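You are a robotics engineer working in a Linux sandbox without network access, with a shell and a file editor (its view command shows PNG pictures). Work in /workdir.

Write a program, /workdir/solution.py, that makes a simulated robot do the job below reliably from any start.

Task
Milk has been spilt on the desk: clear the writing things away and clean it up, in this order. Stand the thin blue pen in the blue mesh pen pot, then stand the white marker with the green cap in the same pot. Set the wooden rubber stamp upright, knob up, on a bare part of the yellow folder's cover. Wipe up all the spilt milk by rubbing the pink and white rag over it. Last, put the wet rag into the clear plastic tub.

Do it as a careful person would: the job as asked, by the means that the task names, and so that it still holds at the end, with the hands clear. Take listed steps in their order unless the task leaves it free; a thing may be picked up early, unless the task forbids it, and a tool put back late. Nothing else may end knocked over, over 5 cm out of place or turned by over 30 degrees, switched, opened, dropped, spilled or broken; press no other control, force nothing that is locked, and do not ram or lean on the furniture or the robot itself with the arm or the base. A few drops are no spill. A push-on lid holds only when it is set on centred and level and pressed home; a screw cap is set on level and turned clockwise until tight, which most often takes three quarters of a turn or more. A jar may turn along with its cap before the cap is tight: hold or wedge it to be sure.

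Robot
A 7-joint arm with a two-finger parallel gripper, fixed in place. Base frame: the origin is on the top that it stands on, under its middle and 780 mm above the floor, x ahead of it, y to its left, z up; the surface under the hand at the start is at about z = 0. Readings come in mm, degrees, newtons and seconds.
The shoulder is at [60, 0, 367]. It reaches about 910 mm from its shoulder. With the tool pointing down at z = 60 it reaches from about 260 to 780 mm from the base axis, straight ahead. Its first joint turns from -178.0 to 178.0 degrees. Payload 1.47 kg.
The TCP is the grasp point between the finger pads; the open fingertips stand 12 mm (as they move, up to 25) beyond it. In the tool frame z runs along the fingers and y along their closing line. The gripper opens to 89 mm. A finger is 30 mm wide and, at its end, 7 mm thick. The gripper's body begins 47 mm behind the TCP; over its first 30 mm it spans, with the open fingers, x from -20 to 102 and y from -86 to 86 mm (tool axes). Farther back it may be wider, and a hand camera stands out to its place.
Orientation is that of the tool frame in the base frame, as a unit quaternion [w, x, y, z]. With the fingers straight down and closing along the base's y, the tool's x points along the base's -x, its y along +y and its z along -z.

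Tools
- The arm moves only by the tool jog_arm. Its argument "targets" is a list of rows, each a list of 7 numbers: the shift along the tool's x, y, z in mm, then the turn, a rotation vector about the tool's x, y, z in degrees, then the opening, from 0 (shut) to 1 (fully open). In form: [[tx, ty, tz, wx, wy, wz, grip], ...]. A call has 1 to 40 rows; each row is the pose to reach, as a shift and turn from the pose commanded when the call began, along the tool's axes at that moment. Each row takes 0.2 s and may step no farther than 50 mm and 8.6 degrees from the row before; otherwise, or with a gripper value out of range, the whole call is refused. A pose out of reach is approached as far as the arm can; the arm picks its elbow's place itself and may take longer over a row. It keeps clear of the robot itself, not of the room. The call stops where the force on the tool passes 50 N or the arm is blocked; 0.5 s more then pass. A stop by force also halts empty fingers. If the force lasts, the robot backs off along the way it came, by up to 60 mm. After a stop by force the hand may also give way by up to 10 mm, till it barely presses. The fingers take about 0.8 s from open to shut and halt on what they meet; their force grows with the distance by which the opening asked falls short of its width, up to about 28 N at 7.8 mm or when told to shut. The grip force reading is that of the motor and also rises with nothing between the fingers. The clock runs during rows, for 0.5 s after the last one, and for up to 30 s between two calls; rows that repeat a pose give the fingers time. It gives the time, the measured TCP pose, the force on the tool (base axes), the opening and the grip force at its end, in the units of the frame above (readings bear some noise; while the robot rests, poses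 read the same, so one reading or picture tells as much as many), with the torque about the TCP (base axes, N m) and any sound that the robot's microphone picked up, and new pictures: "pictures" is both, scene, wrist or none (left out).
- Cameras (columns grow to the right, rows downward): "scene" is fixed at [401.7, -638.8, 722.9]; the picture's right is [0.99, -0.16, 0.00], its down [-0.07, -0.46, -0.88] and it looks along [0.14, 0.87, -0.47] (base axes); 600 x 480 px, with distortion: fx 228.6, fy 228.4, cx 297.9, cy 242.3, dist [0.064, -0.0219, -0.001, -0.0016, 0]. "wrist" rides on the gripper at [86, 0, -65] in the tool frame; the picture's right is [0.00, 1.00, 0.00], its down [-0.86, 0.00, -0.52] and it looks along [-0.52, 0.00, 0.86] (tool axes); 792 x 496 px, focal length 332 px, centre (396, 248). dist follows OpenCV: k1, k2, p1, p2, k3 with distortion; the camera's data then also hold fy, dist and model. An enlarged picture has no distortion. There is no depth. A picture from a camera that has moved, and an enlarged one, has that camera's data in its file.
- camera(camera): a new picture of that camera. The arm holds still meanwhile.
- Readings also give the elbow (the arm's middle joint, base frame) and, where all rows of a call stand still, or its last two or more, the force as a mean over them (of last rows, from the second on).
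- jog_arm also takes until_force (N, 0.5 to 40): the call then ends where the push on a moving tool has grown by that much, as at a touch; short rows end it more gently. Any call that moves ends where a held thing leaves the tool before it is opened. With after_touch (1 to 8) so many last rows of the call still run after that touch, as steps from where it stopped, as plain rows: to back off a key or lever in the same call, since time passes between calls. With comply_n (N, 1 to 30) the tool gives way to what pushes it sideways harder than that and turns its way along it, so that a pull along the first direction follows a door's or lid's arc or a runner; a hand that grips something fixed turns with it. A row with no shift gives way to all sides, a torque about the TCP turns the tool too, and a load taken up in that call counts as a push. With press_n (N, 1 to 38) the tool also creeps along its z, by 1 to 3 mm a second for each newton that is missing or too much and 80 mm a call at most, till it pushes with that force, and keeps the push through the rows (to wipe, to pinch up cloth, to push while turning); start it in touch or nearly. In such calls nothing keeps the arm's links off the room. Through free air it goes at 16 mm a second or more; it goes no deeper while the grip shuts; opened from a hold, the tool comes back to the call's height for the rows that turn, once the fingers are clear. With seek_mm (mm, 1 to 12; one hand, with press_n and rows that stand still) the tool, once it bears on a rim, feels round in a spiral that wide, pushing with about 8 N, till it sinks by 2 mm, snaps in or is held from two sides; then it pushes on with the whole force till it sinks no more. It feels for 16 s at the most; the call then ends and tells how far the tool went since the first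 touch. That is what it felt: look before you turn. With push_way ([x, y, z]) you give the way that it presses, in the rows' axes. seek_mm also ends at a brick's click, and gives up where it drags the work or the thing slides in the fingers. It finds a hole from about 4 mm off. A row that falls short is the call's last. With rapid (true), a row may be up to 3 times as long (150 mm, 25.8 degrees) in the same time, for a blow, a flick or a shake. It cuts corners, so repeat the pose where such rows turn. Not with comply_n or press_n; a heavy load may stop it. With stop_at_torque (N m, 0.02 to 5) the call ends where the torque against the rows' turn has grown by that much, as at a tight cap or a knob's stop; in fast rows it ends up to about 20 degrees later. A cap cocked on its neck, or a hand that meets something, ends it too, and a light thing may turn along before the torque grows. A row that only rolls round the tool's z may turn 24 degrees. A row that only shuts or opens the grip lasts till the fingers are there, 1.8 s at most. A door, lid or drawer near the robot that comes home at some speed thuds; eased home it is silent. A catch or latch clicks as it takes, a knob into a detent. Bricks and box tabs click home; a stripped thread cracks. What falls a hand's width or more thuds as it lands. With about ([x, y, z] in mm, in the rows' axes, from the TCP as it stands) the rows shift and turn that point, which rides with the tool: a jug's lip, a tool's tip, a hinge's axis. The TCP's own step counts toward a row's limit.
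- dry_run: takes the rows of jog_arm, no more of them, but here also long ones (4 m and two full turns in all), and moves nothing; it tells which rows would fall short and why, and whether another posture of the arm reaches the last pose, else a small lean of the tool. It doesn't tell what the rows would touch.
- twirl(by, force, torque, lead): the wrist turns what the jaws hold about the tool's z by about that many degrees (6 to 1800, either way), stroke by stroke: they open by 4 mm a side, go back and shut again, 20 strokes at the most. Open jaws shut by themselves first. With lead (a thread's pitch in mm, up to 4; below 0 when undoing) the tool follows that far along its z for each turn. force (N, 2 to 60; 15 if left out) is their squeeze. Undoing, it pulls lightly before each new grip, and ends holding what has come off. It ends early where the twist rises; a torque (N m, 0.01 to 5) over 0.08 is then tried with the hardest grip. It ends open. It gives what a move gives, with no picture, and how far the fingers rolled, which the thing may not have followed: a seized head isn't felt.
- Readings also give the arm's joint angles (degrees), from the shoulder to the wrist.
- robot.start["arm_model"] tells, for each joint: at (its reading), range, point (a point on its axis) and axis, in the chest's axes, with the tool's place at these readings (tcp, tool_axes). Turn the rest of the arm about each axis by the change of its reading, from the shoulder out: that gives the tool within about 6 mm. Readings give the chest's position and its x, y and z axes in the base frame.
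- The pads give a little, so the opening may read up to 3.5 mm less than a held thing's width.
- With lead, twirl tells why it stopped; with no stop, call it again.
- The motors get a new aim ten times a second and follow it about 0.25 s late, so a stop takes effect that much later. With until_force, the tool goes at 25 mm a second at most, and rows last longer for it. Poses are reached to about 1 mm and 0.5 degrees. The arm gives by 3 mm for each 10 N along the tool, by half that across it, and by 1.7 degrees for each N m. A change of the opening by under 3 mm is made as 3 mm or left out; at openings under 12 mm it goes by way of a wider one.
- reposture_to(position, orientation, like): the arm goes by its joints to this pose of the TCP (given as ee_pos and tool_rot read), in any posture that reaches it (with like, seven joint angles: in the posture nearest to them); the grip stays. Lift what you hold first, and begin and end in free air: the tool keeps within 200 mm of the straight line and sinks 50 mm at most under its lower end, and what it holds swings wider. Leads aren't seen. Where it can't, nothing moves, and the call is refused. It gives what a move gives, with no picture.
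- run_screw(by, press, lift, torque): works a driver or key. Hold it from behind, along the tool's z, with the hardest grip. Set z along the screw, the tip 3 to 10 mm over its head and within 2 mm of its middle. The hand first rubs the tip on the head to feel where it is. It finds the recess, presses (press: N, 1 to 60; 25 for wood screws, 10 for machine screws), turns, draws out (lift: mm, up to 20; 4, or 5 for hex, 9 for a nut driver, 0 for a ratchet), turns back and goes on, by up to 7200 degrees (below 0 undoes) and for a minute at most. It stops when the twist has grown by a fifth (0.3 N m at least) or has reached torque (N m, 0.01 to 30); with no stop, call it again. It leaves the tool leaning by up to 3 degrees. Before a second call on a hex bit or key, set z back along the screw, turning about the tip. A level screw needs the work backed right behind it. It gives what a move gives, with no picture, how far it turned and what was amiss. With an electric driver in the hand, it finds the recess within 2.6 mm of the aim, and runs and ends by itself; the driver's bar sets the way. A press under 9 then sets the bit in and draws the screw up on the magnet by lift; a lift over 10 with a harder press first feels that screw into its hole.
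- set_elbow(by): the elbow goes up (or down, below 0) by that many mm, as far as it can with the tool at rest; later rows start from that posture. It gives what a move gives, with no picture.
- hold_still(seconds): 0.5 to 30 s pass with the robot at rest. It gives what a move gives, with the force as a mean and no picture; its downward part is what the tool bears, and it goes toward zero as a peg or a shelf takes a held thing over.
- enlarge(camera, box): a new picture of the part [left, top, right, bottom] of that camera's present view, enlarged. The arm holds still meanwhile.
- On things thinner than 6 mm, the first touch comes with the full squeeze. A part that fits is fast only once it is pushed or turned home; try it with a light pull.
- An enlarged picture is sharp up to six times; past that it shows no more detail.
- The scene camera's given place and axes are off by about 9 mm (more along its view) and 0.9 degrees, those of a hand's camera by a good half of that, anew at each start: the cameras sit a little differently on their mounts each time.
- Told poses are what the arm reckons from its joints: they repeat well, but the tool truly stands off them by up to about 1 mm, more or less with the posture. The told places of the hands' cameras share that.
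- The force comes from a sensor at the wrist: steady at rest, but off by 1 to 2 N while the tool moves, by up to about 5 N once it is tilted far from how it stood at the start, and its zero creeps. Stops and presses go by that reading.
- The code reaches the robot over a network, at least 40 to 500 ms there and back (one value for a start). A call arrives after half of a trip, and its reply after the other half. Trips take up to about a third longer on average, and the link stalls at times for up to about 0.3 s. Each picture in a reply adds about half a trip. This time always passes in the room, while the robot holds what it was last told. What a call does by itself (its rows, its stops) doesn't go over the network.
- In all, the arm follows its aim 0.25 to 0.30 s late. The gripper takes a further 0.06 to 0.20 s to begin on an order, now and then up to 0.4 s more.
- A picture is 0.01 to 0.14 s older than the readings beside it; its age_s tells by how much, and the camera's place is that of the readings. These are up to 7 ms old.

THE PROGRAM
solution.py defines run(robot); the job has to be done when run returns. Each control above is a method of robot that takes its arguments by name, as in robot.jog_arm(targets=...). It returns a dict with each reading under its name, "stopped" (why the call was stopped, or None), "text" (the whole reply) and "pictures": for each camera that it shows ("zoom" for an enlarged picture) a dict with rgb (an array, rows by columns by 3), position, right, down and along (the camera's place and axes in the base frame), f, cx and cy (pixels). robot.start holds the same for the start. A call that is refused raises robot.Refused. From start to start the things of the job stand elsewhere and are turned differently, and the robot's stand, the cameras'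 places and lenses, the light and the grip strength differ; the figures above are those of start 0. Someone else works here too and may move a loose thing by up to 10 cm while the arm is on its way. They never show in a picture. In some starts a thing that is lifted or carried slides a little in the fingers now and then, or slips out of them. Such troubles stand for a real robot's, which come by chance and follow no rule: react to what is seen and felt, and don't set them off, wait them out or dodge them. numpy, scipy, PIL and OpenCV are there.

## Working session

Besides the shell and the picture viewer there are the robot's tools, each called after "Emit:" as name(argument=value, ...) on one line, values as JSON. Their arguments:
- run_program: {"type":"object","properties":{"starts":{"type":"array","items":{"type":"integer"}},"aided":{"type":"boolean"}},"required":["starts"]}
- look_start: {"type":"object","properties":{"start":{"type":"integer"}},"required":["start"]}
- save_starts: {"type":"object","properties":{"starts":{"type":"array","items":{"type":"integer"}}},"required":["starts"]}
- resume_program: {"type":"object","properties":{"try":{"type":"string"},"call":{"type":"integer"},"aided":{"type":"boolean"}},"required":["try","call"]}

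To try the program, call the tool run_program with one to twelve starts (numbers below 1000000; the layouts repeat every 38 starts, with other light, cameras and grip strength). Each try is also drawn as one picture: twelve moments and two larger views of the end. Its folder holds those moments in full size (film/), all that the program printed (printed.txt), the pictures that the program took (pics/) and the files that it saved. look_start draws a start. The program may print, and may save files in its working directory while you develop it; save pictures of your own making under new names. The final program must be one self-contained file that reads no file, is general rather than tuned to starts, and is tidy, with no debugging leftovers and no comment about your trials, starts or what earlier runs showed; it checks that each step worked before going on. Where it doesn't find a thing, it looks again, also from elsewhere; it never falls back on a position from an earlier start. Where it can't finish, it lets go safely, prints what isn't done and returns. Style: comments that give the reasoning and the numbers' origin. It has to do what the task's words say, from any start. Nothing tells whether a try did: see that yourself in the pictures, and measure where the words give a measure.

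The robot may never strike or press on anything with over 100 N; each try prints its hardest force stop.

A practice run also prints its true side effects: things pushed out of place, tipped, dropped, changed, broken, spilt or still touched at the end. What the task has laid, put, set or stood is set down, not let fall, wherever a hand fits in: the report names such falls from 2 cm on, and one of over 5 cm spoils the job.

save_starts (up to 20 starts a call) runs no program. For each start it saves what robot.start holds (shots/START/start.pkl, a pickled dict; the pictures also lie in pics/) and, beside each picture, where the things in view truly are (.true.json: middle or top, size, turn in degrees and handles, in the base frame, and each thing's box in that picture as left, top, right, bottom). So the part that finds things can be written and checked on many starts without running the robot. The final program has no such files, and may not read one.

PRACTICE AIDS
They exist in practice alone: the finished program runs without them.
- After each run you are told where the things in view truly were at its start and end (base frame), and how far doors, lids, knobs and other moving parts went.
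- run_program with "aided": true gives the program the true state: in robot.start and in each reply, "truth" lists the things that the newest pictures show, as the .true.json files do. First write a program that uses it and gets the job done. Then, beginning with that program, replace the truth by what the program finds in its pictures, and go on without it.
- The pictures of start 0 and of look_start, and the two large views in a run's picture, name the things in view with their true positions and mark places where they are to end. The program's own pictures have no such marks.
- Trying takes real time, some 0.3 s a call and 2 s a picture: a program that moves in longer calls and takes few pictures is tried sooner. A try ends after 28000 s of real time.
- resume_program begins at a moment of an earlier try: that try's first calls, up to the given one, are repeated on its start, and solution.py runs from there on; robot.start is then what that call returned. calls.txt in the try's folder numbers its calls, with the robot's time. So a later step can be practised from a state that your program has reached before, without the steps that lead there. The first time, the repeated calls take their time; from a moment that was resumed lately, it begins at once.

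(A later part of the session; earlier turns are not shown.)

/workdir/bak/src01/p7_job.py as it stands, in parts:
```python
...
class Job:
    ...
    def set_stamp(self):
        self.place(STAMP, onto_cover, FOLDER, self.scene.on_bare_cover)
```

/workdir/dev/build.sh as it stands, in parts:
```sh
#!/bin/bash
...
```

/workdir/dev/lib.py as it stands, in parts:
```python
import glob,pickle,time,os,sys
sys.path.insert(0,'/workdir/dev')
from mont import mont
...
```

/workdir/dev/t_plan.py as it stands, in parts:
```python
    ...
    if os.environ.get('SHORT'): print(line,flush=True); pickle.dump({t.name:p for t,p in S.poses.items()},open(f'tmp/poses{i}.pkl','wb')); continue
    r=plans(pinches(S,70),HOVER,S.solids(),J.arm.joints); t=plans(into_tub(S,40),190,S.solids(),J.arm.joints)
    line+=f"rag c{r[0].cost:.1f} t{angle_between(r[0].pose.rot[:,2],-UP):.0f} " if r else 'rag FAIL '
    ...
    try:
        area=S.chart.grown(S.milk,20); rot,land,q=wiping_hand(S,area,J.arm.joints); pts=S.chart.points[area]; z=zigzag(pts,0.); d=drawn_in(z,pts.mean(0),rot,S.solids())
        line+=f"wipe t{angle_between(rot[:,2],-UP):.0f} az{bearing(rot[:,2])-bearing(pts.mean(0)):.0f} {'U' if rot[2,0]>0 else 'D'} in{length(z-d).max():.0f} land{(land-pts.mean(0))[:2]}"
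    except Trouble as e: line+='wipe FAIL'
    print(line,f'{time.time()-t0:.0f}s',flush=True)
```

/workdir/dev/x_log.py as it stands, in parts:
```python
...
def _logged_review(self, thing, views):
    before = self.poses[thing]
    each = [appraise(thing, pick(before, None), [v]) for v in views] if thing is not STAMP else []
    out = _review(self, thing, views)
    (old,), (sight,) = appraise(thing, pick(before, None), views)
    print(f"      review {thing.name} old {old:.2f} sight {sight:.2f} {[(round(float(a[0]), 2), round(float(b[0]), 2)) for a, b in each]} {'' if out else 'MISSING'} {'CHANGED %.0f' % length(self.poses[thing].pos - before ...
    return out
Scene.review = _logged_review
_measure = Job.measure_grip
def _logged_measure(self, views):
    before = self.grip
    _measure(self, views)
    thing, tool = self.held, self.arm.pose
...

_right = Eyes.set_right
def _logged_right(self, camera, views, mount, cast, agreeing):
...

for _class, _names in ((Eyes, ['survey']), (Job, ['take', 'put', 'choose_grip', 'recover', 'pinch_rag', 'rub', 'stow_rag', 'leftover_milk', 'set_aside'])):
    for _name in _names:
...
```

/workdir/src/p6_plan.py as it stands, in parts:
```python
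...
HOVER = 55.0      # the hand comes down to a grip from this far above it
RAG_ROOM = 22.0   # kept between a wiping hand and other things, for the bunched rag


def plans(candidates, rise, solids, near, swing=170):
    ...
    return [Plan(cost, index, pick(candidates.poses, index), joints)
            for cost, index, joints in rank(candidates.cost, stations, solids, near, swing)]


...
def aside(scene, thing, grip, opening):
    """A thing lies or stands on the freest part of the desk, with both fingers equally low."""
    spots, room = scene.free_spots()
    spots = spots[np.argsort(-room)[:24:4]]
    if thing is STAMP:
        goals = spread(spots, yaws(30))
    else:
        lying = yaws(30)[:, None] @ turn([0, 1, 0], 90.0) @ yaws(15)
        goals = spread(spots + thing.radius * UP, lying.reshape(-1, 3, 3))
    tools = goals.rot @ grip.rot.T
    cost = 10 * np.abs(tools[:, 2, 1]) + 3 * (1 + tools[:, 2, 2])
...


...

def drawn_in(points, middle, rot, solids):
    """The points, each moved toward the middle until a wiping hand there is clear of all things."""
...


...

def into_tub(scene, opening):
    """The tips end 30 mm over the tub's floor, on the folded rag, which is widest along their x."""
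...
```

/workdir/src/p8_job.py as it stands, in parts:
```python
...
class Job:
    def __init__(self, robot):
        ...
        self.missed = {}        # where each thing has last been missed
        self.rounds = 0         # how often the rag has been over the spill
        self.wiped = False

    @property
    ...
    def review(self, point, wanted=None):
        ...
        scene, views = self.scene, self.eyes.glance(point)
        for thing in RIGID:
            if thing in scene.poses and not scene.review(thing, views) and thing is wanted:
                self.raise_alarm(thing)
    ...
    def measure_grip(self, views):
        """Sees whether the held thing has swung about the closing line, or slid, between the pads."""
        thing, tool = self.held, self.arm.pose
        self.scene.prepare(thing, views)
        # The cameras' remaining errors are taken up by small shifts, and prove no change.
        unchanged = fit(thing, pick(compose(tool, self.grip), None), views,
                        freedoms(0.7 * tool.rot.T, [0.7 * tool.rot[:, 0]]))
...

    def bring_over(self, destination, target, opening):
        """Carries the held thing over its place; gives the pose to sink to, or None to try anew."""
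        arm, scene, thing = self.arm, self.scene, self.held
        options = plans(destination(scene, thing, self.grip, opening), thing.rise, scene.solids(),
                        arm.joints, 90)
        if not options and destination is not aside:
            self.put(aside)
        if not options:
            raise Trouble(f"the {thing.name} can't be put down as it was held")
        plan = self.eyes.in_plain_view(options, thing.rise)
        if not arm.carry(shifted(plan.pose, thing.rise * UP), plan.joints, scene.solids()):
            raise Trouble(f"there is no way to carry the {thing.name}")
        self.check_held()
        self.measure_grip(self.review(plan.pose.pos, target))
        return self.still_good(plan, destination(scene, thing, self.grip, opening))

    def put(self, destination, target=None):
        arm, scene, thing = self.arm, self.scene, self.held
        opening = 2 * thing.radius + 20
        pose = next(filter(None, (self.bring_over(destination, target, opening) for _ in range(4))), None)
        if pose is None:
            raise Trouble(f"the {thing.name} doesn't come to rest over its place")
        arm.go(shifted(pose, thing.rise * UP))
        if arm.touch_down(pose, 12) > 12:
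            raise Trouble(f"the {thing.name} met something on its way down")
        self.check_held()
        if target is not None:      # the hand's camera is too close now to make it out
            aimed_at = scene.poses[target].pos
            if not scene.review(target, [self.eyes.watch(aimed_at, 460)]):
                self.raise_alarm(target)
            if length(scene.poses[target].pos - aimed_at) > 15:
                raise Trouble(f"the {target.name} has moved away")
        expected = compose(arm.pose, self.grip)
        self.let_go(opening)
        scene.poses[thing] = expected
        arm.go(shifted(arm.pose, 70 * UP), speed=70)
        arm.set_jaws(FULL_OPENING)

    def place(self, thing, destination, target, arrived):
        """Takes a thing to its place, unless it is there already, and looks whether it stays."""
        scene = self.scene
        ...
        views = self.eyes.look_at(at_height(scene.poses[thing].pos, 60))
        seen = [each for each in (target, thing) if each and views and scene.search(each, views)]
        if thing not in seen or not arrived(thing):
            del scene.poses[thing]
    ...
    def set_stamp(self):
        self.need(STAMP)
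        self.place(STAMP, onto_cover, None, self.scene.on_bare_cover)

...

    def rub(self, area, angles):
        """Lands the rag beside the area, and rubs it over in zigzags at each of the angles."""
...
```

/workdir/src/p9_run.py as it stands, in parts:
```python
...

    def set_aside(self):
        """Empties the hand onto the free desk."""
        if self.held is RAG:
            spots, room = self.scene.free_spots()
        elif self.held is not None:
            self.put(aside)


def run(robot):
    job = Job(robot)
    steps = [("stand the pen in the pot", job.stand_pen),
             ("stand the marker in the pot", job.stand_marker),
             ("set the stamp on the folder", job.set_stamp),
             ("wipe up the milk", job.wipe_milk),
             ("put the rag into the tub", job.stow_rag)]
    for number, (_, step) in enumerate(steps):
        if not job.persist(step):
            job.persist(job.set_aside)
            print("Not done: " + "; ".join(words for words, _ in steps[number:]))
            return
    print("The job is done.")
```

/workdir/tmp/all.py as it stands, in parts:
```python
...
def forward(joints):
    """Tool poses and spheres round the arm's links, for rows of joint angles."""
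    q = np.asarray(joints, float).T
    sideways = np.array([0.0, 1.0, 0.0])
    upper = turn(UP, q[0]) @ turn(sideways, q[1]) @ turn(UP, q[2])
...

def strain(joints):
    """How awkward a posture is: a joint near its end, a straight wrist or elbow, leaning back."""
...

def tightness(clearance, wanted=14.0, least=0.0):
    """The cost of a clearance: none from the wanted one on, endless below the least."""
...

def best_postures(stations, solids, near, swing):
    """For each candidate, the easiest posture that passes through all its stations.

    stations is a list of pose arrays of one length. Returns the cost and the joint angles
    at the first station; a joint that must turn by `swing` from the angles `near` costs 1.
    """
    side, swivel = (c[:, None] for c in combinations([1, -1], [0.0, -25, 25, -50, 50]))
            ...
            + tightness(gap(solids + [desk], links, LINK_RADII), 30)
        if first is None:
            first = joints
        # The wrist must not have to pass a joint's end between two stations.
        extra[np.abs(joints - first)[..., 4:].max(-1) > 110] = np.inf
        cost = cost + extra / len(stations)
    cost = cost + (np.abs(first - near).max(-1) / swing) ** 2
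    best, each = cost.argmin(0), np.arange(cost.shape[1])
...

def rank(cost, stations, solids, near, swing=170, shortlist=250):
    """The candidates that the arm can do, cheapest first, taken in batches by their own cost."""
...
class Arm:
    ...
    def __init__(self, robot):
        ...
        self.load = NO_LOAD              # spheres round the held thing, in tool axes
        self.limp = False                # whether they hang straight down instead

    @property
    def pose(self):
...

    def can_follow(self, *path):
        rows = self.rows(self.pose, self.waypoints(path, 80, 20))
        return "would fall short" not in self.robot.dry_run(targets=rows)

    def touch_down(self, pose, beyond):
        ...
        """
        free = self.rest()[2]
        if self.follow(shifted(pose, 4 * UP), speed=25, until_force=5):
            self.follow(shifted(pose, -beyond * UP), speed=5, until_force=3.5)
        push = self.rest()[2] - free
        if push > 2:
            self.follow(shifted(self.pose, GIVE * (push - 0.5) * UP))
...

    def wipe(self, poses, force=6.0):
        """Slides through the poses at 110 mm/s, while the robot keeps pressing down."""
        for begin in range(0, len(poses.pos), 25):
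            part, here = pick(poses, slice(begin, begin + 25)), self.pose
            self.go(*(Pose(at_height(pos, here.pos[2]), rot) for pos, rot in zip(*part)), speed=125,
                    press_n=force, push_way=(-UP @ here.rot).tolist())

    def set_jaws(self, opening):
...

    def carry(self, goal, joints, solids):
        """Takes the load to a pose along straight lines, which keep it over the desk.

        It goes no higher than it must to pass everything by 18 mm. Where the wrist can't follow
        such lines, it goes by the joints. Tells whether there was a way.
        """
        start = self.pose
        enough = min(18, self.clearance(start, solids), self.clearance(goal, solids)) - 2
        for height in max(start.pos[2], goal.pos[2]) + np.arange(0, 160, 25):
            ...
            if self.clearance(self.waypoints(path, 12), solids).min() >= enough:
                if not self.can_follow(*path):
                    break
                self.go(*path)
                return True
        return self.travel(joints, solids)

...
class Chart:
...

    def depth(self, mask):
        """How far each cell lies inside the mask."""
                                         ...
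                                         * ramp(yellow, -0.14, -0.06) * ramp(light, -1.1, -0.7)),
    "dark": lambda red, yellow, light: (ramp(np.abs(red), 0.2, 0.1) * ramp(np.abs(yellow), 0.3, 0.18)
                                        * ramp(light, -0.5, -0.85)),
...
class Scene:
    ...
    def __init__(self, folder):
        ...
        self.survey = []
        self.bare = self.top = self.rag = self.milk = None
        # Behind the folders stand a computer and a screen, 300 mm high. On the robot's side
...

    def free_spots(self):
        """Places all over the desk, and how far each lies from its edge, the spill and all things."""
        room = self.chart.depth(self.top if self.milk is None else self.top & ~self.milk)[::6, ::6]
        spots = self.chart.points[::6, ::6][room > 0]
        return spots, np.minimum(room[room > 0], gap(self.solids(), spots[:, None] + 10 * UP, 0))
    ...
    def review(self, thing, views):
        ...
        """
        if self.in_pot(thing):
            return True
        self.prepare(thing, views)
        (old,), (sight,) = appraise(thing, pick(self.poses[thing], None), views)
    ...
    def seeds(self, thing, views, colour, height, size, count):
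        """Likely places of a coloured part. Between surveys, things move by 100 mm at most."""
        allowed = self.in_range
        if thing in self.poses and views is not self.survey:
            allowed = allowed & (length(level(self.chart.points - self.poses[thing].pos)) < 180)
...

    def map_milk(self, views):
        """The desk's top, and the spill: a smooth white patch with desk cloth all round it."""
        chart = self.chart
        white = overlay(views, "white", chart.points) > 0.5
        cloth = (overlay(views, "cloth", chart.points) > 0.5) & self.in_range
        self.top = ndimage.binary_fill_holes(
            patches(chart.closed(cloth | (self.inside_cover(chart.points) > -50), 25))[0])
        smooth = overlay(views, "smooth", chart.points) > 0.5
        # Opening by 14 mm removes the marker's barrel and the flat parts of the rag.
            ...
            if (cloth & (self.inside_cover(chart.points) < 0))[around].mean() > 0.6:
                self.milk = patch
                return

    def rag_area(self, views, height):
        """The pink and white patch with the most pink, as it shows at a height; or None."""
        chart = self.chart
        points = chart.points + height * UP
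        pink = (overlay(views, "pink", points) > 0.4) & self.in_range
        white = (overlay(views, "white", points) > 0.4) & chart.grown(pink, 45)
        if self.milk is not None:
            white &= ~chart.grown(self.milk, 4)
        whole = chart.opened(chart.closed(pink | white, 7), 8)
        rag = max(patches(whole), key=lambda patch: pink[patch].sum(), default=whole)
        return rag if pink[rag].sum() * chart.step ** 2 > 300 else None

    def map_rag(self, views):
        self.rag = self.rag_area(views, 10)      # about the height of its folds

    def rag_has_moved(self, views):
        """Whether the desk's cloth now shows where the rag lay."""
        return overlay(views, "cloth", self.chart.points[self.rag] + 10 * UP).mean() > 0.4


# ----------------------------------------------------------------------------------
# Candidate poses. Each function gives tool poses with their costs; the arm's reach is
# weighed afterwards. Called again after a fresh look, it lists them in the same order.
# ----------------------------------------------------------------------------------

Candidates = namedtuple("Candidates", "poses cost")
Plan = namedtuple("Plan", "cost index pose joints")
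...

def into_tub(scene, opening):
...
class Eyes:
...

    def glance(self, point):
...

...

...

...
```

View /workdir/tmp/a.png

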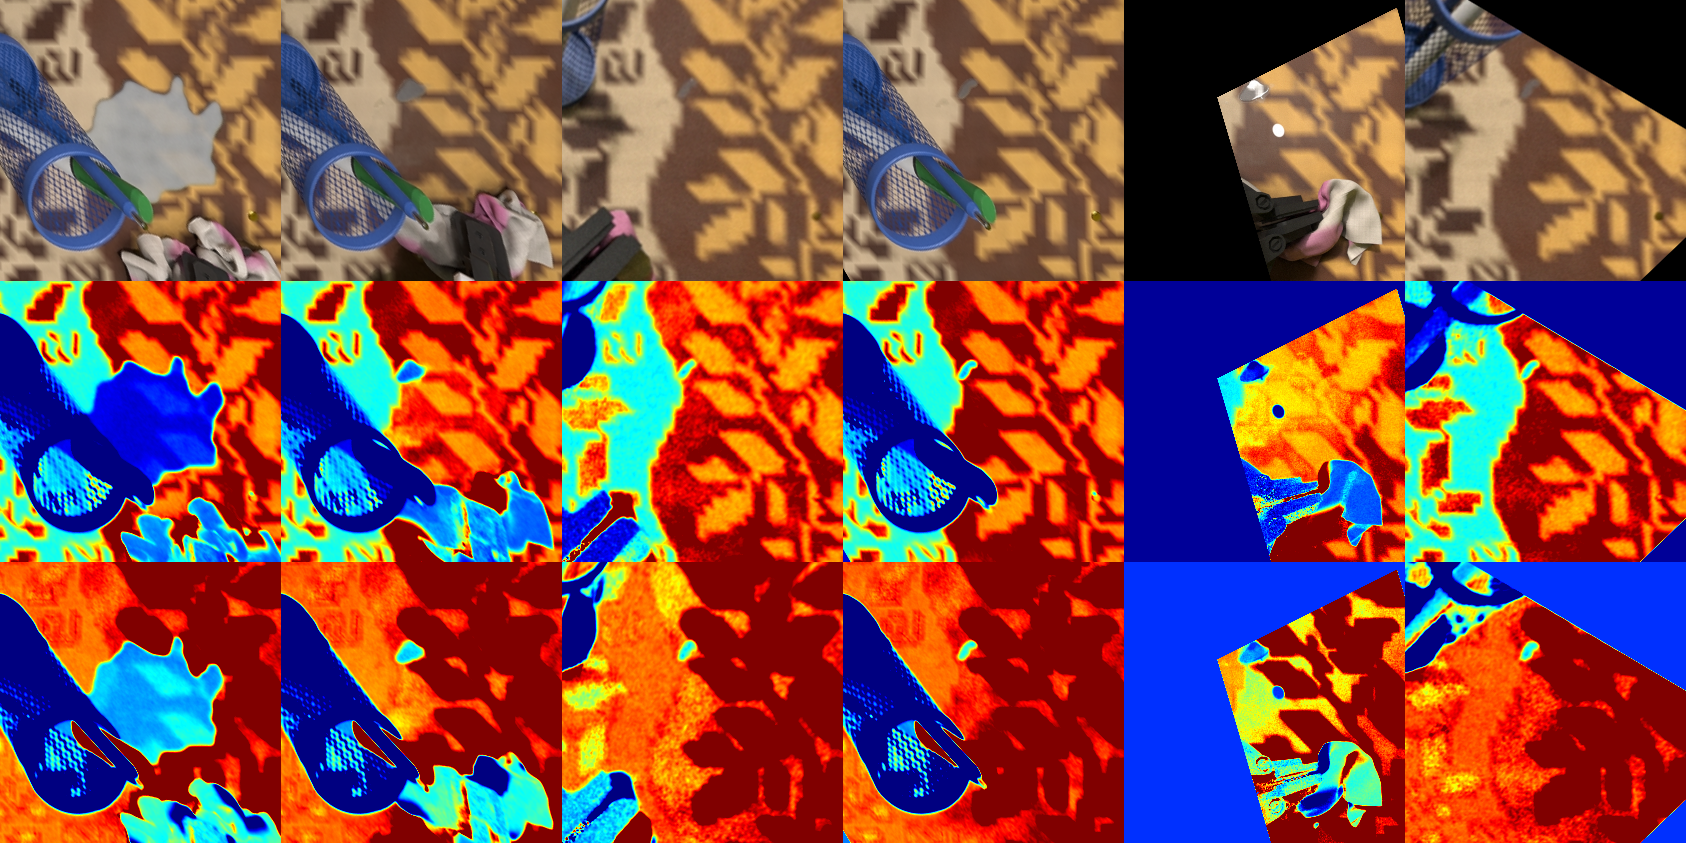

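```bash
cd /workdir; cat dev/ed.py; cat > tmp/e1.py <<'E'
import sys; sys.path.insert(0,'/workdir/dev'); from ed import sub
# ---- p1
sub('p1','''    q = np.asarray(joints, float).T
''','''    q = np.moveaxis(np.asarray(joints, float), -1, 0)
''')
sub('p1','''def strain(joints):''','''def tracked(joints, poses):
    """The postures in which the robot goes on from these joint angles through the poses.

    It makes each step by turning its joints as little as it can. The poses' first axis
    counts the steps; along a second one lie several ways that are followed side by side.
    """
    nudges, postures = np.vstack([np.zeros(7), 0.01 * np.eye(7)]), []
    for pos, rot in zip(*poses):
        for _ in range(2):
            tools = forward(joints[..., None, :] + nudges)[0]
            turning = np.degrees(np.cross(tools.rot, rot[..., None, :, :], axis=-2).sum(-1) / 2)
            miss = np.concatenate([pos[..., None, :] - tools.pos, 5 * turning], -1)    # 5 mm a degree
            slopes = (miss[..., :1, :] - miss[..., 1:, :]) / 0.01
            step = slopes @ np.linalg.solve(slopes.mT @ slopes + 0.05 * np.eye(6), miss[..., 0, :, None])
            joints = joints + np.clip(step[..., 0], -15, 15)
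        postures.append(joints)
    return np.array(postures)


def strain(joints):''')
sub('p1','''def tightness(clearance,''','''def link_gap(solids, postures, poses):
    """Clearance of the links in postures that are meant for the poses; -1 where they fall short."""
    tools, links = forward(postures)
    reached = (length(tools.pos - poses.pos) < 2) & (postures[..., 3] > 30) \\
        & ((postures > JOINT_LOW) & (postures < JOINT_HIGH)).all(-1)
    return np.where(reached, gap(solids + [desk], links, LINK_RADII), -1)


def tightness(clearance,''')
sub('p1','''def best_postures(stations, solids, near, swing):
    """For each candidate, the easiest posture that passes through all its stations.

    stations is a list of pose arrays of one length. Returns the cost and the joint angles
    at the first station; a joint that must turn by `swing` from the angles `near` costs 1.
    """''','''def best_postures(stations, solids, near, swing, forfeit):
    """For each candidate, the easiest posture that passes through all its stations.

    stations is a list of pose arrays of one length. Returns the cost and the joint angles
    at the first station; a joint that must turn by `swing` from the angles `near` costs 1.
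    A later station may be left out at the cost `forfeit`.
    """''')
sub('p1','''        if first is None:
            first = joints
        # The wrist must not have to pass a joint's end between two stations.
        extra[np.abs(joints - first)[..., 4:].max(-1) > 110] = np.inf
        cost = cost + extra / len(stations)''','''        if first is None:
            first = joints
        else:      # the wrist must not have to pass a joint's end between two stations
            extra[np.abs(joints - first)[..., 4:].max(-1) > 110] = np.inf
            extra = np.minimum(extra, forfeit)
        cost = cost + extra / len(stations)''')
sub('p1','''def rank(cost, stations, solids, near, swing=170, shortlist=250):''','''def rank(cost, stations, solids, near, swing=170, forfeit=np.inf, shortlist=250):''')
sub('p1','''solids, near, swing)
        options +=''','''solids, near, swing, forfeit)
        options +=''')
# ---- p2
sub('p2','''    def can_follow(self, *path):
        rows = self.rows(self.pose, self.waypoints(path, 80, 20))
        return "would fall short" not in self.robot.dry_run(targets=rows)
''','''    def can_follow(self, path, solids, room):
        """Whether the arm gets through the poses, keeping its links so far from everything."""
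        poses = self.waypoints(path, 25)
        if link_gap(solids, tracked(self.joints, poses), poses).min() < room:
            return False
        rows = self.rows(self.pose, self.waypoints(path, 80, 20))
        return "would fall short" not in self.robot.dry_run(targets=rows)
''')
sub('p2','''        free = self.rest()[2]
        if self.follow''','''        self.idle_force = self.rest()[2]
        if self.follow''')
sub('p2','''        push = self.rest()[2] - free
''','''        push = self.rest()[2] - self.idle_force
''')
sub('p2','''        self.limp = False                # whether they hang straight down instead
''','''        self.limp = False                # whether they hang straight down instead
        self.idle_force = 0.0            # what the sensor last read upward in free air
''')
sub('p2','''    def wipe(self, poses, force=6.0):
        """Slides through the poses at 110 mm/s, while the robot keeps pressing down."""
        for begin in range(0, len(poses.pos), 25):
            part, here = pick(poses, slice(begin, begin + 25)), self.pose
            self.go(*(Pose(at_height(pos, here.pos[2]), rot) for pos, rot in zip(*part)), speed=125,
                    press_n=force, push_way=(-UP @ here.rot).tolist())
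''','''    def wipe(self, poses, solids):
        """Slides the tips through the poses at their present height, pressing down with 6 N."""
        for begin in range(0, len(poses.pos), 18):
            part, here = pick(poses, slice(begin, begin + 18)), self.pose
            heights = here.pos[2] - tip_drop(here.rot, 0.0) + tip_drop(part.rot, 0.0)
            path = [Pose(at_height(pos, z), rot) for pos, rot, z in zip(*part, heights)]
            if not self.can_follow(path, solids, 3):
                raise Trouble("the arm would come too near to something while wiping")
            self.go(*path, speed=125, press_n=max(6 + self.idle_force, 1.0),
                    push_way=(-UP @ here.rot).tolist())
''')
sub('p2','''    def carry(self, goal, joints, solids):
        """Takes the load to a pose along straight lines, which keep it over the desk.

        It goes no higher than it must to pass everything by 18 mm. Where the wrist can't follow
        such lines, it goes by the joints. Tells whether there was a way.
        """
        start = self.pose
        enough''','''    def carry(self, plan, rise, solids):
        """Takes the load to `rise` over a plan's pose along straight lines, which keep it over the desk.

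        It goes no higher than it must to pass everything by 18 mm. Where the arm can't follow
        such lines and then come down, it goes by the joints. Tells whether there was a way.
        """
        start, goal = self.pose, shifted(plan.pose, rise * UP)
        enough''')
sub('p2','''                if not self.can_follow(*path):
                    break
                self.go(*path)
                return True
        return self.travel(joints, solids)''','''                if not self.can_follow(path + [plan.pose], solids, 15):
                    break
                self.go(*path)
                return True
        return self.travel(plan.joints, solids)''')
# ---- p3
sub('p3','''    "dark": lambda''','''    "milky": lambda red, yellow, light: (ramp(yellow, 0.19, 0.14) * ramp(yellow, -0.12, -0.06)
                                         * ramp(red, 0.25, 0.2) * ramp(light, -1.6, -1.2)),
    "dark": lambda''')
sub('p3','''    def depth(self, mask):''','''    def hull(self, mask):
        corners = cv2.convexHull(np.argwhere(mask)[:, ::-1].astype(np.int32))
        return cv2.fillConvexPoly(np.zeros(mask.shape, np.uint8), corners, 1) > 0

    def swept(self, path, radius):
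        """The cells within a radius of the line through these points."""
        cells = np.round(self.cell(path)).astype(np.int32)
        return self.grown(cv2.polylines(np.zeros(self.points.shape[:2], np.uint8), [cells], False, 1),
                          radius)

    def area(self, mask):
        return mask.sum() * self.step ** 2

    def depth(self, mask):''')
# ---- p5
sub('p5','''    def free_spots(self):
        """Places all over the desk, and how far each lies from its edge, the spill and all things."""
        room = self.chart.depth(self.top if self.milk is None else self.top & ~self.milk)[::6, ::6]
''','''    def free_spots(self, wet):
        """Places all over the desk, and how far each lies from its edge, the wet and all things."""
        room = self.chart.depth(self.top if wet is None else self.top & ~wet)[::6, ::6]
''')
sub('p5','''        """Likely places of a coloured part. Between surveys, things move by 100 mm at most."""
        allowed = self.in_range
''','''        """Likely places of a coloured part. Between surveys, things move by 100 mm at most."""
        allowed = self.chart.grown(self.top, 15) & self.in_range
''')
sub('p5','''        if thing is STAMP:
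            return [Fit(pose, value - 0.1 * (pose.rot[2, 2] < 0.5)) for pose, value in fits]
''','''        if thing is STAMP:
            # So has a new place for the stamp in a mere glance, where the cloth can mimic it.
            doubts = [0.0] + [0.17 * (thing in self.poses and len(views) < 3)] * len(fits)
            return [Fit(pose, value - doubt - 0.1 * (pose.rot[2, 2] < 0.5))
                    for (pose, value), doubt in zip(fits, doubts)]
''')
sub('p5','''    def map_milk(self, views):
        """The desk's top, and the spill: a smooth white patch with desk cloth all round it."""
        chart = self.chart
        white = overlay(views, "white", chart.points) > 0.5
        cloth = (overlay(views, "cloth", chart.points) > 0.5) & self.in_range
        self.top = ndimage.binary_fill_holes(
            patches(chart.closed(cloth | (self.inside_cover(chart.points) > -50), 25))[0])
''','''    def cover_has_moved(self, views):
        """Whether the yellow is gone from a fifth of where it lay bare."""
        points = self.on_cover(self.chart.points[self.bare > 5])
        seen = sum(view.sample(view.clear, points) for view in views) > 0.99
        return (seen & (overlay(views, "yellow", points) < 0.3)).mean() > 0.2

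    def map_top(self, views):
        """The desk's top is where all views show its cloth; what hangs over the edge shows in few."""
        chart = self.chart
        seen = sum(view.sample(view.clear, chart.points) for view in views) > 1.5
        cloth = (overlay(views, "cloth", chart.points) > 0.85) & seen & self.in_range
        self.top = chart.hull(chart.opened(cloth, 20) | (self.inside_cover(chart.points) > -20))

    def map_milk(self, views):
        """The spill is a smooth white patch with desk cloth all round it."""
        chart = self.chart
        white = overlay(views, "white", chart.points) > 0.5
        cloth = (overlay(views, "cloth", chart.points) > 0.5) & self.in_range
''')
sub('p5','''                self.milk = patch
                return
''','''                self.milk = patch
                # Milk may creep or be pushed onto the cloth round it, but what is pale now is no milk.
                self.wettable = chart.grown(patch, 70) & chart.grown(self.top, -5) \\
                    & chart.closed(cloth | patch, 12)
                return

    def in_sight(self, eye, points):
        """Whether nothing stands between the points on the desk and the eye."""
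        rays = points[:, None] + unit(eye - points)[:, None] * np.arange(0.0, 280, 6)[:, None]
        return gap(self.solids(), rays, 0) > 4

    def milk_seen(self, views):
        """The milk that the views agree on; the wet cloth's glare shows in one view at a time."""
        points, milk = self.chart.points[self.wettable], np.zeros_like(self.wettable)
        seen = [view.sample(view.clear, points) * self.in_sight(view.place, points) for view in views]
        milky = [view.sample(view.colour("milky"), points) for view in views]
        milk[self.wettable] = np.multiply(seen, milky).sum(0) / np.maximum(np.sum(seen, 0), 1) > 0.6
        return self.chart.opened(milk, 2.5)
''')
sub('p5','''self.bare = self.top = self.rag = self.milk = None''','''self.bare = self.top = self.rag = self.milk = self.wettable = None''')
sub('p5','''        return rag if pink[rag].sum() * chart.step ** 2 > 300 else None
''','''        return rag if chart.area(pink & rag) > 300 else None
''')
sub('p5','''        return overlay(views, "cloth", self.chart.points[self.rag] + 10 * UP).mean() > 0.4
''','''        return overlay(views, "cloth", self.chart.points[self.rag] + 10 * UP).mean() > 0.4

    def rag_in_tub(self, views):
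        """Whether the rag shows in the tub, and neither beside it nor over its rim."""
        beyond = TUB.beyond_rim(self.poses[TUB], self.chart.points) > 6
        low, high = self.rag_area(views, 15), self.rag_area(views, 45)
        return low is not None and all(self.chart.area(rag & beyond) < 250
                                       for rag in (low, high) if rag is not None)
''')
# ---- p6
s=open('/workdir/src/p6_plan.py').read()
a=s.index('def drawn_in'); b=s.index('def into_tub')
s=s[:a]+'''class Sweep:
    """A way to hold the hand for wiping an area, chosen to reach as much of it as can be.

    The fingers point away from a pivot 380 mm behind their tips, like a broom. So they lean
    outward only where the reach asks for it, and the low wrist hardly moves past the pot.
    """

    def __init__(self, scene, area, near):
        self.scene, self.solids = scene, scene.solids()
        self.points = scene.chart.points[area]
        # The hub, from which all strokes are checked, is a roomy spot near the area's middle.
        spots, room = scene.free_spots(None)
        self.hub = spots[np.argmin(length(spots - self.points.mean(0)) + 4 * np.maximum(55 - room, 0))]
        azimuth, tilt, closing = combinations(np.arange(0.0, 360, 20), [6.0, 14.0, 22.0, 30.0, 38.0],
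                                              np.arange(0.0, 360, 30))
        self.pivot, self.closing = self.hub - 380 * leaning(azimuth, tilt), heading(closing)
        samples = self.points[np.random.default_rng(0).permutation(len(self.points))[:24]]
        stations = self.poses(np.vstack([self.hub, samples])[:, None])
        crowding = tightness(hand_gap(self.solids, stations, 0.0), 2 * WIPING_ROOM, WIPING_ROOM)
        cost = crowding[0] + np.minimum(crowding, 40).mean(0) + (tilt / 35) ** 2
        options = rank(cost, list(map(Pose, *stations)), self.solids, near, forfeit=40, shortlist=100)
        if not options:
            raise Trouble("the spill can't be reached")
        _, best, self.joints = options[0]
        self.pivot, self.closing = self.pivot[best], self.closing[best]

    def poses(self, points):
        return at_tips(points + 2 * UP, frame(points - self.pivot, self.closing))

    def safe(self, ways):
        """For ways out from the hub: whether hand and arm get to each step, and their postures."""
        postures = tracked(self.joints, ways)
        tips = ways.pos + fingertip(0) * ways.rot[..., 2]
        clearance = np.minimum.reduce([hand_gap(self.solids, ways, 0.0),
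                                       link_gap(self.solids, postures, ways),
                                       gap(self.solids, tips[..., None, :], BUNCH)])
        return np.minimum.accumulate(clearance) >= WIPING_ROOM, postures

    def outward(self, points):
        return self.hub + (points - self.hub) * np.linspace(0, 1, 16)[:, None, None]

    def strokes(self, angle):
        """A zigzag over the area, drawn in toward the hub wherever it isn't safe."""
        ways = self.outward(zigzag(self.points, angle))
        steps = np.maximum(self.safe(self.poses(ways))[0].sum(0) - 1, 0)
        return np.vstack([self.hub, ways[steps, np.arange(len(steps))], self.hub])

    def landing(self, wet):
        """A dry spot where the rag comes down, to be rubbed into the milk and not laid on it.

        Also returns the posture over that spot.
        """
        spots, room = self.scene.free_spots(wet)
        cost = tightness(room, 75) + length(spots - self.hub) / 100
        spots = spots[np.argsort(cost)[:150]]
        glide = self.poses(self.outward(spots))
        lift = glide.pos[-1] + np.linspace(0, RAG.rise, 8)[:, None, None] * UP
        safe, postures = self.safe(Pose(np.vstack([glide.pos, lift]),
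                                        np.vstack([glide.rot, glide.rot[[-1] * 8]])))
        if not safe[-1].any():
            raise Trouble("there is no place to bring the rag down")
        return spots[safe[-1].argmax()], postures[-1, safe[-1].argmax()]


'''+s[b:]
s=s.replace('''RAG_ROOM = 22.0   # kept between a wiping hand and other things, for the bunched rag
''','''WIPING_ROOM = 11.0      # kept between other things and the wiping arm,
BUNCH = 22.0            # or the bunched rag of this radius round the tips
''')
s=s.replace('''    spots, room = scene.free_spots()
    spots = spots[np.argsort(-room)[:24:4]]''','''    spots, room = scene.free_spots(scene.milk)
    spots = spots[np.argsort(-room)[:24:4]]''')
s+='''

def rag_aside(scene, opening):
    """The same over the freest part of the desk."""
    spots, room = scene.free_spots(scene.milk)
    rots, cost = upright_hands(0.0, [1.0, 12.0, 24.0, 36.0])
    return with_clearance(at_tips(spots[room.argmax()] + 30 * UP, rots), cost, scene.solids(), opening)
'''
open('/workdir/src/p6_plan.py','w').write(s)
# ---- p7
sub('p7','''    def look_past_rag(self, target):
        """Views of a point from both cameras; the hand leans so that the rag hangs out of the way."""
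        azimuth, tilt = combinations(np.arange(0.0, 360, 15), [36.0, 44.0])
        eyes = target - 410 * leaning(azimuth, tilt)
        return self.look(viewpoints(eyes, target, heading(azimuth)), np.zeros(len(eyes))) \\
            + [self.watch(target, 400)]
''','''    def look_for_milk(self):
        """Where milk shows in views from three sides. The hand leans, so that a rag hangs aside."""
        scene, views = self.scene, []
        points = scene.chart.points[scene.chart.grown(scene.milk, 25)][::25]
        target = points.mean(0)
        azimuth, tilt = combinations(np.arange(0.0, 360, 15), [34.0, 42.0])
        eyes = target - 410 * leaning(azimuth, tilt)
        hidden = ~np.array([scene.in_sight(eye, points) for eye in eyes])
        cost = 15 * hidden.mean(1)
        for _ in range(2):
            views += self.look(viewpoints(eyes, target, heading(azimuth)), cost)
            for view in views[-1:]:
                cost = cost + 30 * (hidden & ~scene.in_sight(view.place, points)).mean(1)
                cost[length(eyes - view.place) < 130] = np.inf
        return scene.milk_seen(views + self.watched(target, 400))
''')
sub('p7','''    def glance(self, point):
        """Views from where the hand is. The fixed camera often shows what the fingers hide."""
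        return [self.snap()] + ([self.watch(point, 460)] if "scene" in self.calibrated else [])
''','''    def watched(self, point, width=460):
        """A list with that view, provided that the fixed camera has been set right."""
        return [self.watch(point, width)] if "scene" in self.calibrated else []

    def glance(self, point):
        """Views from where the hand is. The fixed camera often shows what the fingers hide."""
        return [self.snap()] + self.watched(point)
''')
sub('p7','''        if scene.milk is None:
            scene.map_milk(views)
''','''        if scene.milk is None:
            scene.map_top(views)
            scene.map_milk(views)
''')
E
python3 tmp/e1.py
```

```text
def sub(f,a,b):
    f='/workdir/src/'+[n for n in __import__('os').listdir('/workdir/src') if n.startswith(f)][0] if not '/' in f else f
    s=open(f).read(); assert s.count(a)==1,(f,a[:60],s.count(a)); open(f,'w').write(s.replace(a,b))
```

```bash
cd /workdir; cat > tmp/e2.py <<'E'
import sys; sys.path.insert(0,'/workdir/dev'); from ed import sub
sub('p6','''        self.scene, self.solids = scene, scene.solids()
        self.points = scene.chart.points[area]
''','''        self.scene, self.points = scene, scene.chart.points[area]
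''')
sub('p6','''hand_gap(self.solids, stations, 0.0), 2''','''hand_gap(scene.solids(), stations, 0.0), 2''')
sub('p6','''self.solids, near, forfeit=40''','''scene.solids(), near, forfeit=40''')
sub('p6','''        postures = tracked(self.joints, ways)
        tips = ways.pos + fingertip(0) * ways.rot[..., 2]
        clearance = np.minimum.reduce([hand_gap(self.solids, ways, 0.0),
                                       link_gap(self.solids, postures, ways),
                                       gap(self.solids, tips[..., None, :], BUNCH)])
''','''        solids, postures = self.scene.solids(), tracked(self.joints, ways)
        tips = ways.pos + fingertip(0) * ways.rot[..., 2]
        clearance = np.min([hand_gap(solids, ways, 0.0), link_gap(solids, postures, ways),
                            gap(solids, tips[..., None, :], BUNCH)], 0)
''')
sub('p6','def into_tub(scene, opening):','def into_tub(scene, rag, grip, opening):')
sub('p6','def rag_aside(scene, opening):','def rag_aside(scene, rag, grip, opening):')
sub('p8','''        self.rounds = 0         # how often the rag has been over the spill
        self.wiped = False
''','''        self.rubbed = np.False_     # where the rag has been over the desk both ways
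        self.rubs, self.wiped = 0, False
''')
sub('p8','''        thing, tool = self.held, self.arm.pose
        self.scene.prepare''','''        thing, tool = self.held, self.arm.pose
        if thing is RAG:
            return
        self.scene.prepare''')
s=open('/workdir/src/p8_job.py').read()
a=s.index('    def bring_over'); b=s.index('    def place(')
s=s[:a]+'''    def bring_over(self, destination, target, opening):
        """Carries the held thing over its place, and gives the pose to sink to."""
        arm, scene, thing = self.arm, self.scene, self.held
        for _ in range(4):
            options = plans(destination(scene, thing, self.grip, opening), thing.rise, scene.solids(),
                            arm.joints, 90)
            if not options:
                if target is not None:      # to be taken up again by another grip
                    self.set_aside()
                raise Trouble(f"the {thing.name} can't be put down as it was held")
            plan = self.eyes.in_plain_view(options, thing.rise)
            if not arm.carry(plan, thing.rise, scene.solids()):
                raise Trouble(f"there is no way to carry the {thing.name}")
            self.check_held()
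            self.measure_grip(self.review(plan.pose.pos, target))
            pose = self.still_good(plan, destination(scene, thing, self.grip, opening))
            if pose is not None:
                arm.go(shifted(pose, thing.rise * UP))
                return pose
        raise Trouble(f"the {thing.name} doesn't come to rest over its place")

    def release(self, target, opening, rise):
        """Lets go and draws back, once the fixed camera shows that the target is still there."""
        arm, scene = self.arm, self.scene
        self.check_held()
        if target is not None:      # the hand's camera is too close now to make it out
            aimed_at = scene.poses[target].pos
            views = self.eyes.watched(aimed_at)
            if views and not scene.review(target, views):
                self.raise_alarm(target)
            if length(scene.poses[target].pos - aimed_at) > 15:
                raise Trouble(f"the {target.name} has moved away")
        if self.held is not RAG:
            scene.poses[self.held] = compose(arm.pose, self.grip)
        self.let_go(opening)
        arm.go(shifted(arm.pose, rise * UP), speed=65)
        arm.set_jaws(FULL_OPENING)

    def put(self, destination, target=None):
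        opening = 2 * self.held.radius + 20
        if self.arm.touch_down(self.bring_over(destination, target, opening), 12) > 12:
            raise Trouble(f"the {self.held.name} met something on its way down")
        self.release(target, opening, 70)

'''+s[b:]
a=s.index('    def rub(')
s=s[:a]+'''    def lay_rag(self, destination, target=None):
        """Lowers the hanging rag slowly, so that it folds up under the fingers."""
        pose = self.bring_over(destination, target, 40.0)
        self.arm.go(shifted(pose, 60 * UP), speed=50)
        self.arm.follow(pose, until_force=6)
        self.release(target, 40.0, 110)

    def rub(self, wet):
        """Lands the rag beside the wet, and rubs it over in two zigzags that cross."""
        arm, scene, chart = self.arm, self.scene, self.scene.chart
        sweep = Sweep(scene, chart.grown(wet, 10), arm.joints)
        landing, joints = sweep.landing(wet)
        if not arm.travel(joints, scene.solids()):
            raise Trouble("there is no way to the spill")
        self.check_held()
        self.review(sweep.hub)
        if length(sweep.landing(wet)[0] - landing) > 1:      # something has come into the way
            return
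        arm.go(shifted(sweep.poses(landing), 38 * UP), speed=60)
        arm.touch_down(shifted(sweep.poses(landing), 2 * UP), 3)
        crossed = True
        for angle in bearing(sweep.hub) + np.array([0, 90]):
            self.check_held()
            self.review(sweep.hub)
            path = sweep.strokes(angle)
            arm.wipe(sweep.poses(path), scene.solids())
            crossed = crossed & chart.swept(path, 18)      # the rag cleans about 25 mm to each side
        # Whether its fringe has cleaned what the fingers can't get to is left to the eye.
        self.rubbed = self.rubbed | (crossed if (crossed & wet).sum() > 0.2 * wet.sum() else wet)
        arm.go(shifted(arm.pose, RAG.rise * UP), speed=90)
        self.check_held()

    def wipe_milk(self):
        """A thin film hardly shows: all of the spill is rubbed, and after that whatever still shows."""
        self.need()
        scene = self.scene
        while not self.wiped:
            wet = self.eyes.look_for_milk()
            scene.milk = scene.milk | wet
            wet |= scene.chart.opened(scene.milk & ~self.rubbed, 3)
            if not wet.any():
                self.wiped = True
            elif self.rubs == 10:
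                raise Trouble("some milk is left")
            else:
                if self.held is None:
                    self.pinch_rag()
                self.rubs += 1
                self.rub(wet)

    def stow_rag(self):
        self.need(TUB)
        scene = self.scene
        if self.held is None:
            if scene.rag_in_tub(scene.survey):
                return
            self.pinch_rag()
        self.lay_rag(into_tub, TUB)
        views = self.eyes.look_at(scene.poses[TUB].pos + 30 * UP)
        if not (views and scene.search(TUB, views) and scene.rag_in_tub(views)):
            raise Trouble("the rag isn't seen in the tub")
'''
s=s.replace('''        self.place(STAMP, onto_cover, None, self.scene.on_bare_cover)''','''        self.place(STAMP, onto_cover, FOLDER, self.scene.on_bare_cover)''')
s=s.replace('''        seen = [each for each in (target, thing) if each and views and scene.search(each, views)]
''','''        seen = [each for each in RIGID if each in (target, thing) and views and scene.search(each, views)]
''')
s=s.replace('''        for thing in RIGID:
            if thing in scene.poses and not scene.review(thing, views) and thing is wanted:''','''        for thing in (FOLDER, *RIGID):
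            if thing in scene.poses and not scene.review(thing, views) and thing is wanted:''')
open('/workdir/src/p8_job.py','w').write(s)
sub('p5','''        if self.in_pot(thing):
            return True
        self.prepare(thing, views)''','''        if thing is FOLDER:
            return not self.cover_has_moved(views)
        if self.in_pot(thing):
            return True
        self.prepare(thing, views)''')
s=open('/workdir/src/p9_run.py').read()
a=s.index('    def set_aside')
s=s[:a]+'''    def set_aside(self):
        """Empties the hand onto the free desk."""
        if self.held is RAG:
            self.lay_rag(rag_aside)
        elif self.held is not None:
            self.put(aside)

    def give_up(self):
        """Leaves the hand empty and clear. A wet rag is best left in the tub."""
        if self.held is RAG and self.rubs:
            self.persist(self.stow_rag, 2)
        if self.held is not None:
            self.persist(self.set_aside, 3)


def run(robot):
    job = Job(robot)
    steps = [("stand the pen in the pot", job.stand_pen),
             ("stand the marker in the pot", job.stand_marker),
             ("set the stamp on the folder", job.set_stamp),
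             ("wipe up the milk", job.wipe_milk),
             ("put the rag into the tub", job.stow_rag)]
    # The second round begins with a fresh survey, and acts only where something no longer holds.
    for _ in range(2):
        job.stale = True
        for number, (_, step) in enumerate(steps):
            if not job.persist(step):
                job.give_up()
                print("Not done: " + "; ".join(words for words, _ in steps[number:]))
                return
    print("The job is done.")
'''
open('/workdir/src/p9_run.py','w').write(s)
# dev tools
sub('/workdir/dev/x_log.py',"'stow_rag', 'leftover_milk', 'set_aside'","'stow_rag', 'set_aside'")
sub('/workdir/dev/x_log.py','''    before = self.poses[thing]
    each =''','''    before = self.poses[thing]
    if thing is FOLDER:
        out = _review(self, thing, views)
        if not out: print('      review folder MISSING')
        return out
    each =''')
sub('/workdir/dev/x_log.py','''    _measure(self, views)
''','''    _measure(self, views)
    if self.held is RAG: return
''')
sub('/workdir/dev/x_log.py','''_right = Eyes.set_right''','''_seen = Scene.milk_seen
def _logged_seen(self, views):
    out = _seen(self, views)
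    print('      milk seen', len(views), 'views', [(self.chart.points[p].mean(0)[:2].round().tolist(), int(self.chart.area(p))) for p in patches(out)])
    return out
Scene.milk_seen = _logged_seen

_strokes = Sweep.strokes
def _logged_strokes(self, angle):
    out = _strokes(self, angle)
    lean = self.hub - self.pivot
    print(f"      strokes {len(out)} hub {self.hub} tilt {angle_between(lean, -UP):.0f} az {bearing(lean):.0f} closing {bearing(self.closing):.0f} joints {self.joints.round()} drawn in {length(out[1:-1] - zigzag(self.points, angle)).max():.0f}")
    return out
Sweep.strokes = _logged_strokes

_right = Eyes.set_right''')
s=open('/workdir/dev/t_plan.py').read()
a=s.index("    try:\n        area=S.chart.grown")
s=s[:a].replace("into_tub(S,40)","into_tub(S,RAG,None,40)")+'''    print(line,f'{time.time()-t0:.0f}s',flush=True)
'''
open('/workdir/dev/t_plan.py','w').write(s)
E
python3 tmp/e2.py; cat > dev/t_wipe.py <<'E'
# plan the wiping on layouts, with the poses that t_plan (SHORT=1) saved
import sys; sys.path.insert(0,'dev')
from t_plan import *
for i in map(int,sys.argv[1:]) if len(sys.argv)>1 else range(38):
    S=scene_of(layout(i)); P=pickle.load(open(f'tmp/poses{i}.pkl','rb'))
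    for th in RIGID: S.poses[th]=Pose(*P[th.name])
    C=S.chart; D=turn(UP,bearing(S.room.rot[:,0])-6); mid=S.room.pos+D@[197,-323,0]
    S.milk=(length(C.points-mid)<75)&(length(level(C.points-S.poses[POT].pos))>50); wet=S.milk.copy(); near=np.array([0,-10,0,90,0,60,0.]); line=f'{i:2d} r{length(mid):.0f} pot{length(mid-S.poses[POT].pos):.0f} '; t0=time.time()
    for k in range(4):
        try:
            W=Sweep(S,C.grown(wet,10),near); land,q=W.landing(wet); crossed=True; worst=99; line+='| '
            pose=W.poses(land); q=tracked(q,between(shifted(pose,185*UP),pose,np.linspace(0,1,9)))[-1]; last=land
            for ang in bearing(W.hub)+np.array([0,90]):
                path=W.strokes(ang); crossed=crossed&C.swept(path,18)
                fine=np.vstack([np.linspace(a,b,2+int(length(b-a)/20))[1:] for a,b in zip([last,*path],path)]); last=path[-1]
                Q=tracked(q,W.poses(fine)); q=Q[-1]; worst=min(worst,link_gap(S.solids(),Q,W.poses(fine)).min(),hand_gap(S.solids(),W.poses(fine),0.).min())
            lean=W.hub-W.pivot; done=(crossed&wet).sum()>0.2*wet.sum(); wet=C.opened(wet&~crossed,3); near=q
            line+=f't{angle_between(lean,-UP):.0f} land{length(land-mid):.0f} gap{worst:.0f} dq{np.abs(q-W.joints).max():.0f} left{C.area(wet):.0f} '
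            if not wet.any() or not done: break
        except Trouble as e: line+=str(e); break
    print(line,f'{time.time()-t0:.0f}s',flush=True)
E
ls tmp/poses*.pkl | wc -l; python3 dev/t_wipe.py 0 9 12 20 23 3
```

```text
38
 0 r803 pot288 | t14 land145 gap57 dq2 left0  2s
 9 r803 pot175 | t14 land149 gap-1 dq1 left0  2s
12 r803 pot127 | t38 land149 gap-1 dq2 left2231 | t14 land113 gap-1 dq0 left1631 | t30 land125 gap11 dq0 left231 | t30 land62 gap12 dq0 left31  13s
20 r753 pot131 | t22 land149 gap-1 dq1 left0  3s
23 r753 pot141 | t6 land145 gap12 dq0 left0  3s
 3 r750 pot172 | t6 land144 gap12 dq1 left0  3s
```

```bash
cd /workdir; sed 's/worst=min(worst/PP=W.poses(fine); bad=link_gap(S.solids(),Q,PP)<0; print(np.c_[Q[bad],length(forward(Q)[0].pos-PP.pos)[bad]][:3].round(1)) if bad.any() else 0; worst=min(worst/' dev/t_wipe.py > tmp/t12.py; python3 tmp/t12.py 9 12 20; python3 - <<'E'
import pickle,numpy as np,glob,sys
sys.path.insert(0,'dev')
from lib import *
print(min((min(e[2]['joint angles'][3] for e in runlog(r) if 'joint angles' in e[2]),r) for r in ('014_start0','014_start47','014_start41','013_start47')))
E
```

```text
[[  6.3  88.4   2.7  29.7  -6.1  39.6 -48.1   0. ]]
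 9 r803 pot175 | t14 land149 gap-1 dq1 left0  3s
[[ 25.9  95.7 -50.2  29.4  13.7  46.3 108.9   0.1]]
[[  3.4  88.5   1.4  29.9  -7.4  38.6 129.9   0.2]
 [  3.6  89.    2.9  29.1  -6.4  38.8 129.4   0.1]]
12 r803 pot127 | t38 land149 gap-1 dq2 left2231 | t14 land113 gap-1 dq0 left1631 | t30 land125 gap11 dq0 left231 | t30 land62 gap12 dq0 left31  13s
[[ 11.3  86.9  -0.7  29.9 -27.   54.2 -36.5   0.2]]
20 r753 pot131 | t22 land149 gap-1 dq1 left0  3s
(42.7, '014_start47')
```

```bash
cd /workdir; python3 - <<'E'
import sys; sys.path.insert(0,'/workdir/dev'); from ed import sub
sub('p1','''def link_gap(solids, postures, poses):
    """Clearance of the links in postures that are meant for the poses; -1 where they fall short."""
    tools, links = forward(postures)
    reached = (length(tools.pos - poses.pos) < 2) & (postures[..., 3] > 30) \\''','''def link_gap(solids, postures, poses, elbow=27):
    """Clearance of the links in postures that are meant for the poses; -1 where they fall short.

    The fourth joint has to read more than `elbow`; at 23 degrees the arm is fully stretched.
    """
    tools, links = forward(postures)
    reached = (length(tools.pos - poses.pos) < 2) & (postures[..., 3] > elbow) \\''')
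sub('p6','link_gap(solids, postures, ways),','link_gap(solids, postures, ways, 35),')
E
(python3 dev/t_wipe.py $(seq 0 18) > tmp/w1.txt & python3 dev/t_wipe.py $(seq 19 37) > tmp/w2.txt; wait); cat tmp/w1.txt tmp/w2.txt | sed 's/land/l/g; s/left0 //g'
```

```text
 0 r803 pot288 | t14 l145 gap57 dq1  3s
 1 r753 pot327 | t6 l145 gap61 dq1  3s
 2 r753 pot171 | t6 l144 gap13 dq1  3s
 3 r750 pot172 | t6 l144 gap12 dq1  3s
 4 r800 pot230 | t38 l144 gap22 dq1  4s
 5 r753 pot337 | t6 l145 gap61 dq1  3s
 6 r753 pot330 | t6 l145 gap61 dq1  3s
 7 r800 pot387 | t30 l144 gap43 dq4  4s
 8 r753 pot194 | t6 l149 gap31 dq1  3s
 9 r803 pot175 | t14 l149 gap11 dq1  3s
10 r750 pot192 | t6 l144 gap27 dq1  3s
11 r753 pot270 | t6 l145 gap61 dq1  3s
12 r803 pot127 | t38 l149 gap11 dq1 left2738 | t22 l107 gap10 dq0 left1288 | t30 l125 gap11 dq0 left219 | t30 l72 gap11 dq0  13s
13 r803 pot199 | t14 l149 gap23 dq1  3s
14 r803 pot241 | t14 l145 gap57 dq1  4s
15 r753 pot162 | t6 l149 gap12 dq1  3s
16 r753 pot289 | t6 l145 gap61 dq1  3s
17 r753 pot156 | t6 l149 gap12 dq0  3s
18 r803 pot340 | t14 l145 gap57 dq1  3s
19 r750 pot367 | t6 l144 gap58 dq1  3s
20 r753 pot131 | t22 l149 gap11 dq0  3s
21 r753 pot357 | t6 l145 gap61 dq1  3s
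22 r753 pot305 | t6 l149 gap59 dq1  3s
23 r753 pot141 | t6 l145 gap12 dq0  3s
24 r803 pot306 | t14 l145 gap57 dq1  3s
25 r753 pot253 | t6 l145 gap61 dq1  3s
26 r753 pot286 | t6 l145 gap61 dq1  3s
27 r803 pot227 | t14 l145 gap47 dq1  3s
28 r754 pot164 | t22 l135 gap12 dq1  3s
29 r803 pot227 | t14 l145 gap47 dq1  4s
30 r753 pot317 | t6 l145 gap61 dq1  3s
31 r750 pot290 | t6 l144 gap62 dq1  3s
32 r703 pot154 | t6 l149 gap17 dq0  3s
33 r753 pot332 | t6 l145 gap61 dq1  3s
34 r703 pot333 | t6 l145 gap61 dq0  3s
35 r753 pot360 | t6 l145 gap61 dq1  3s
36 r753 pot261 | t6 l145 gap61 dq1  3s
37 r703 pot326 | t6 l145 gap61 dq0  3s
```

```bash
cd /workdir
dev/build.sh dev/x_log.py
```

```text
2315 solution.py
```

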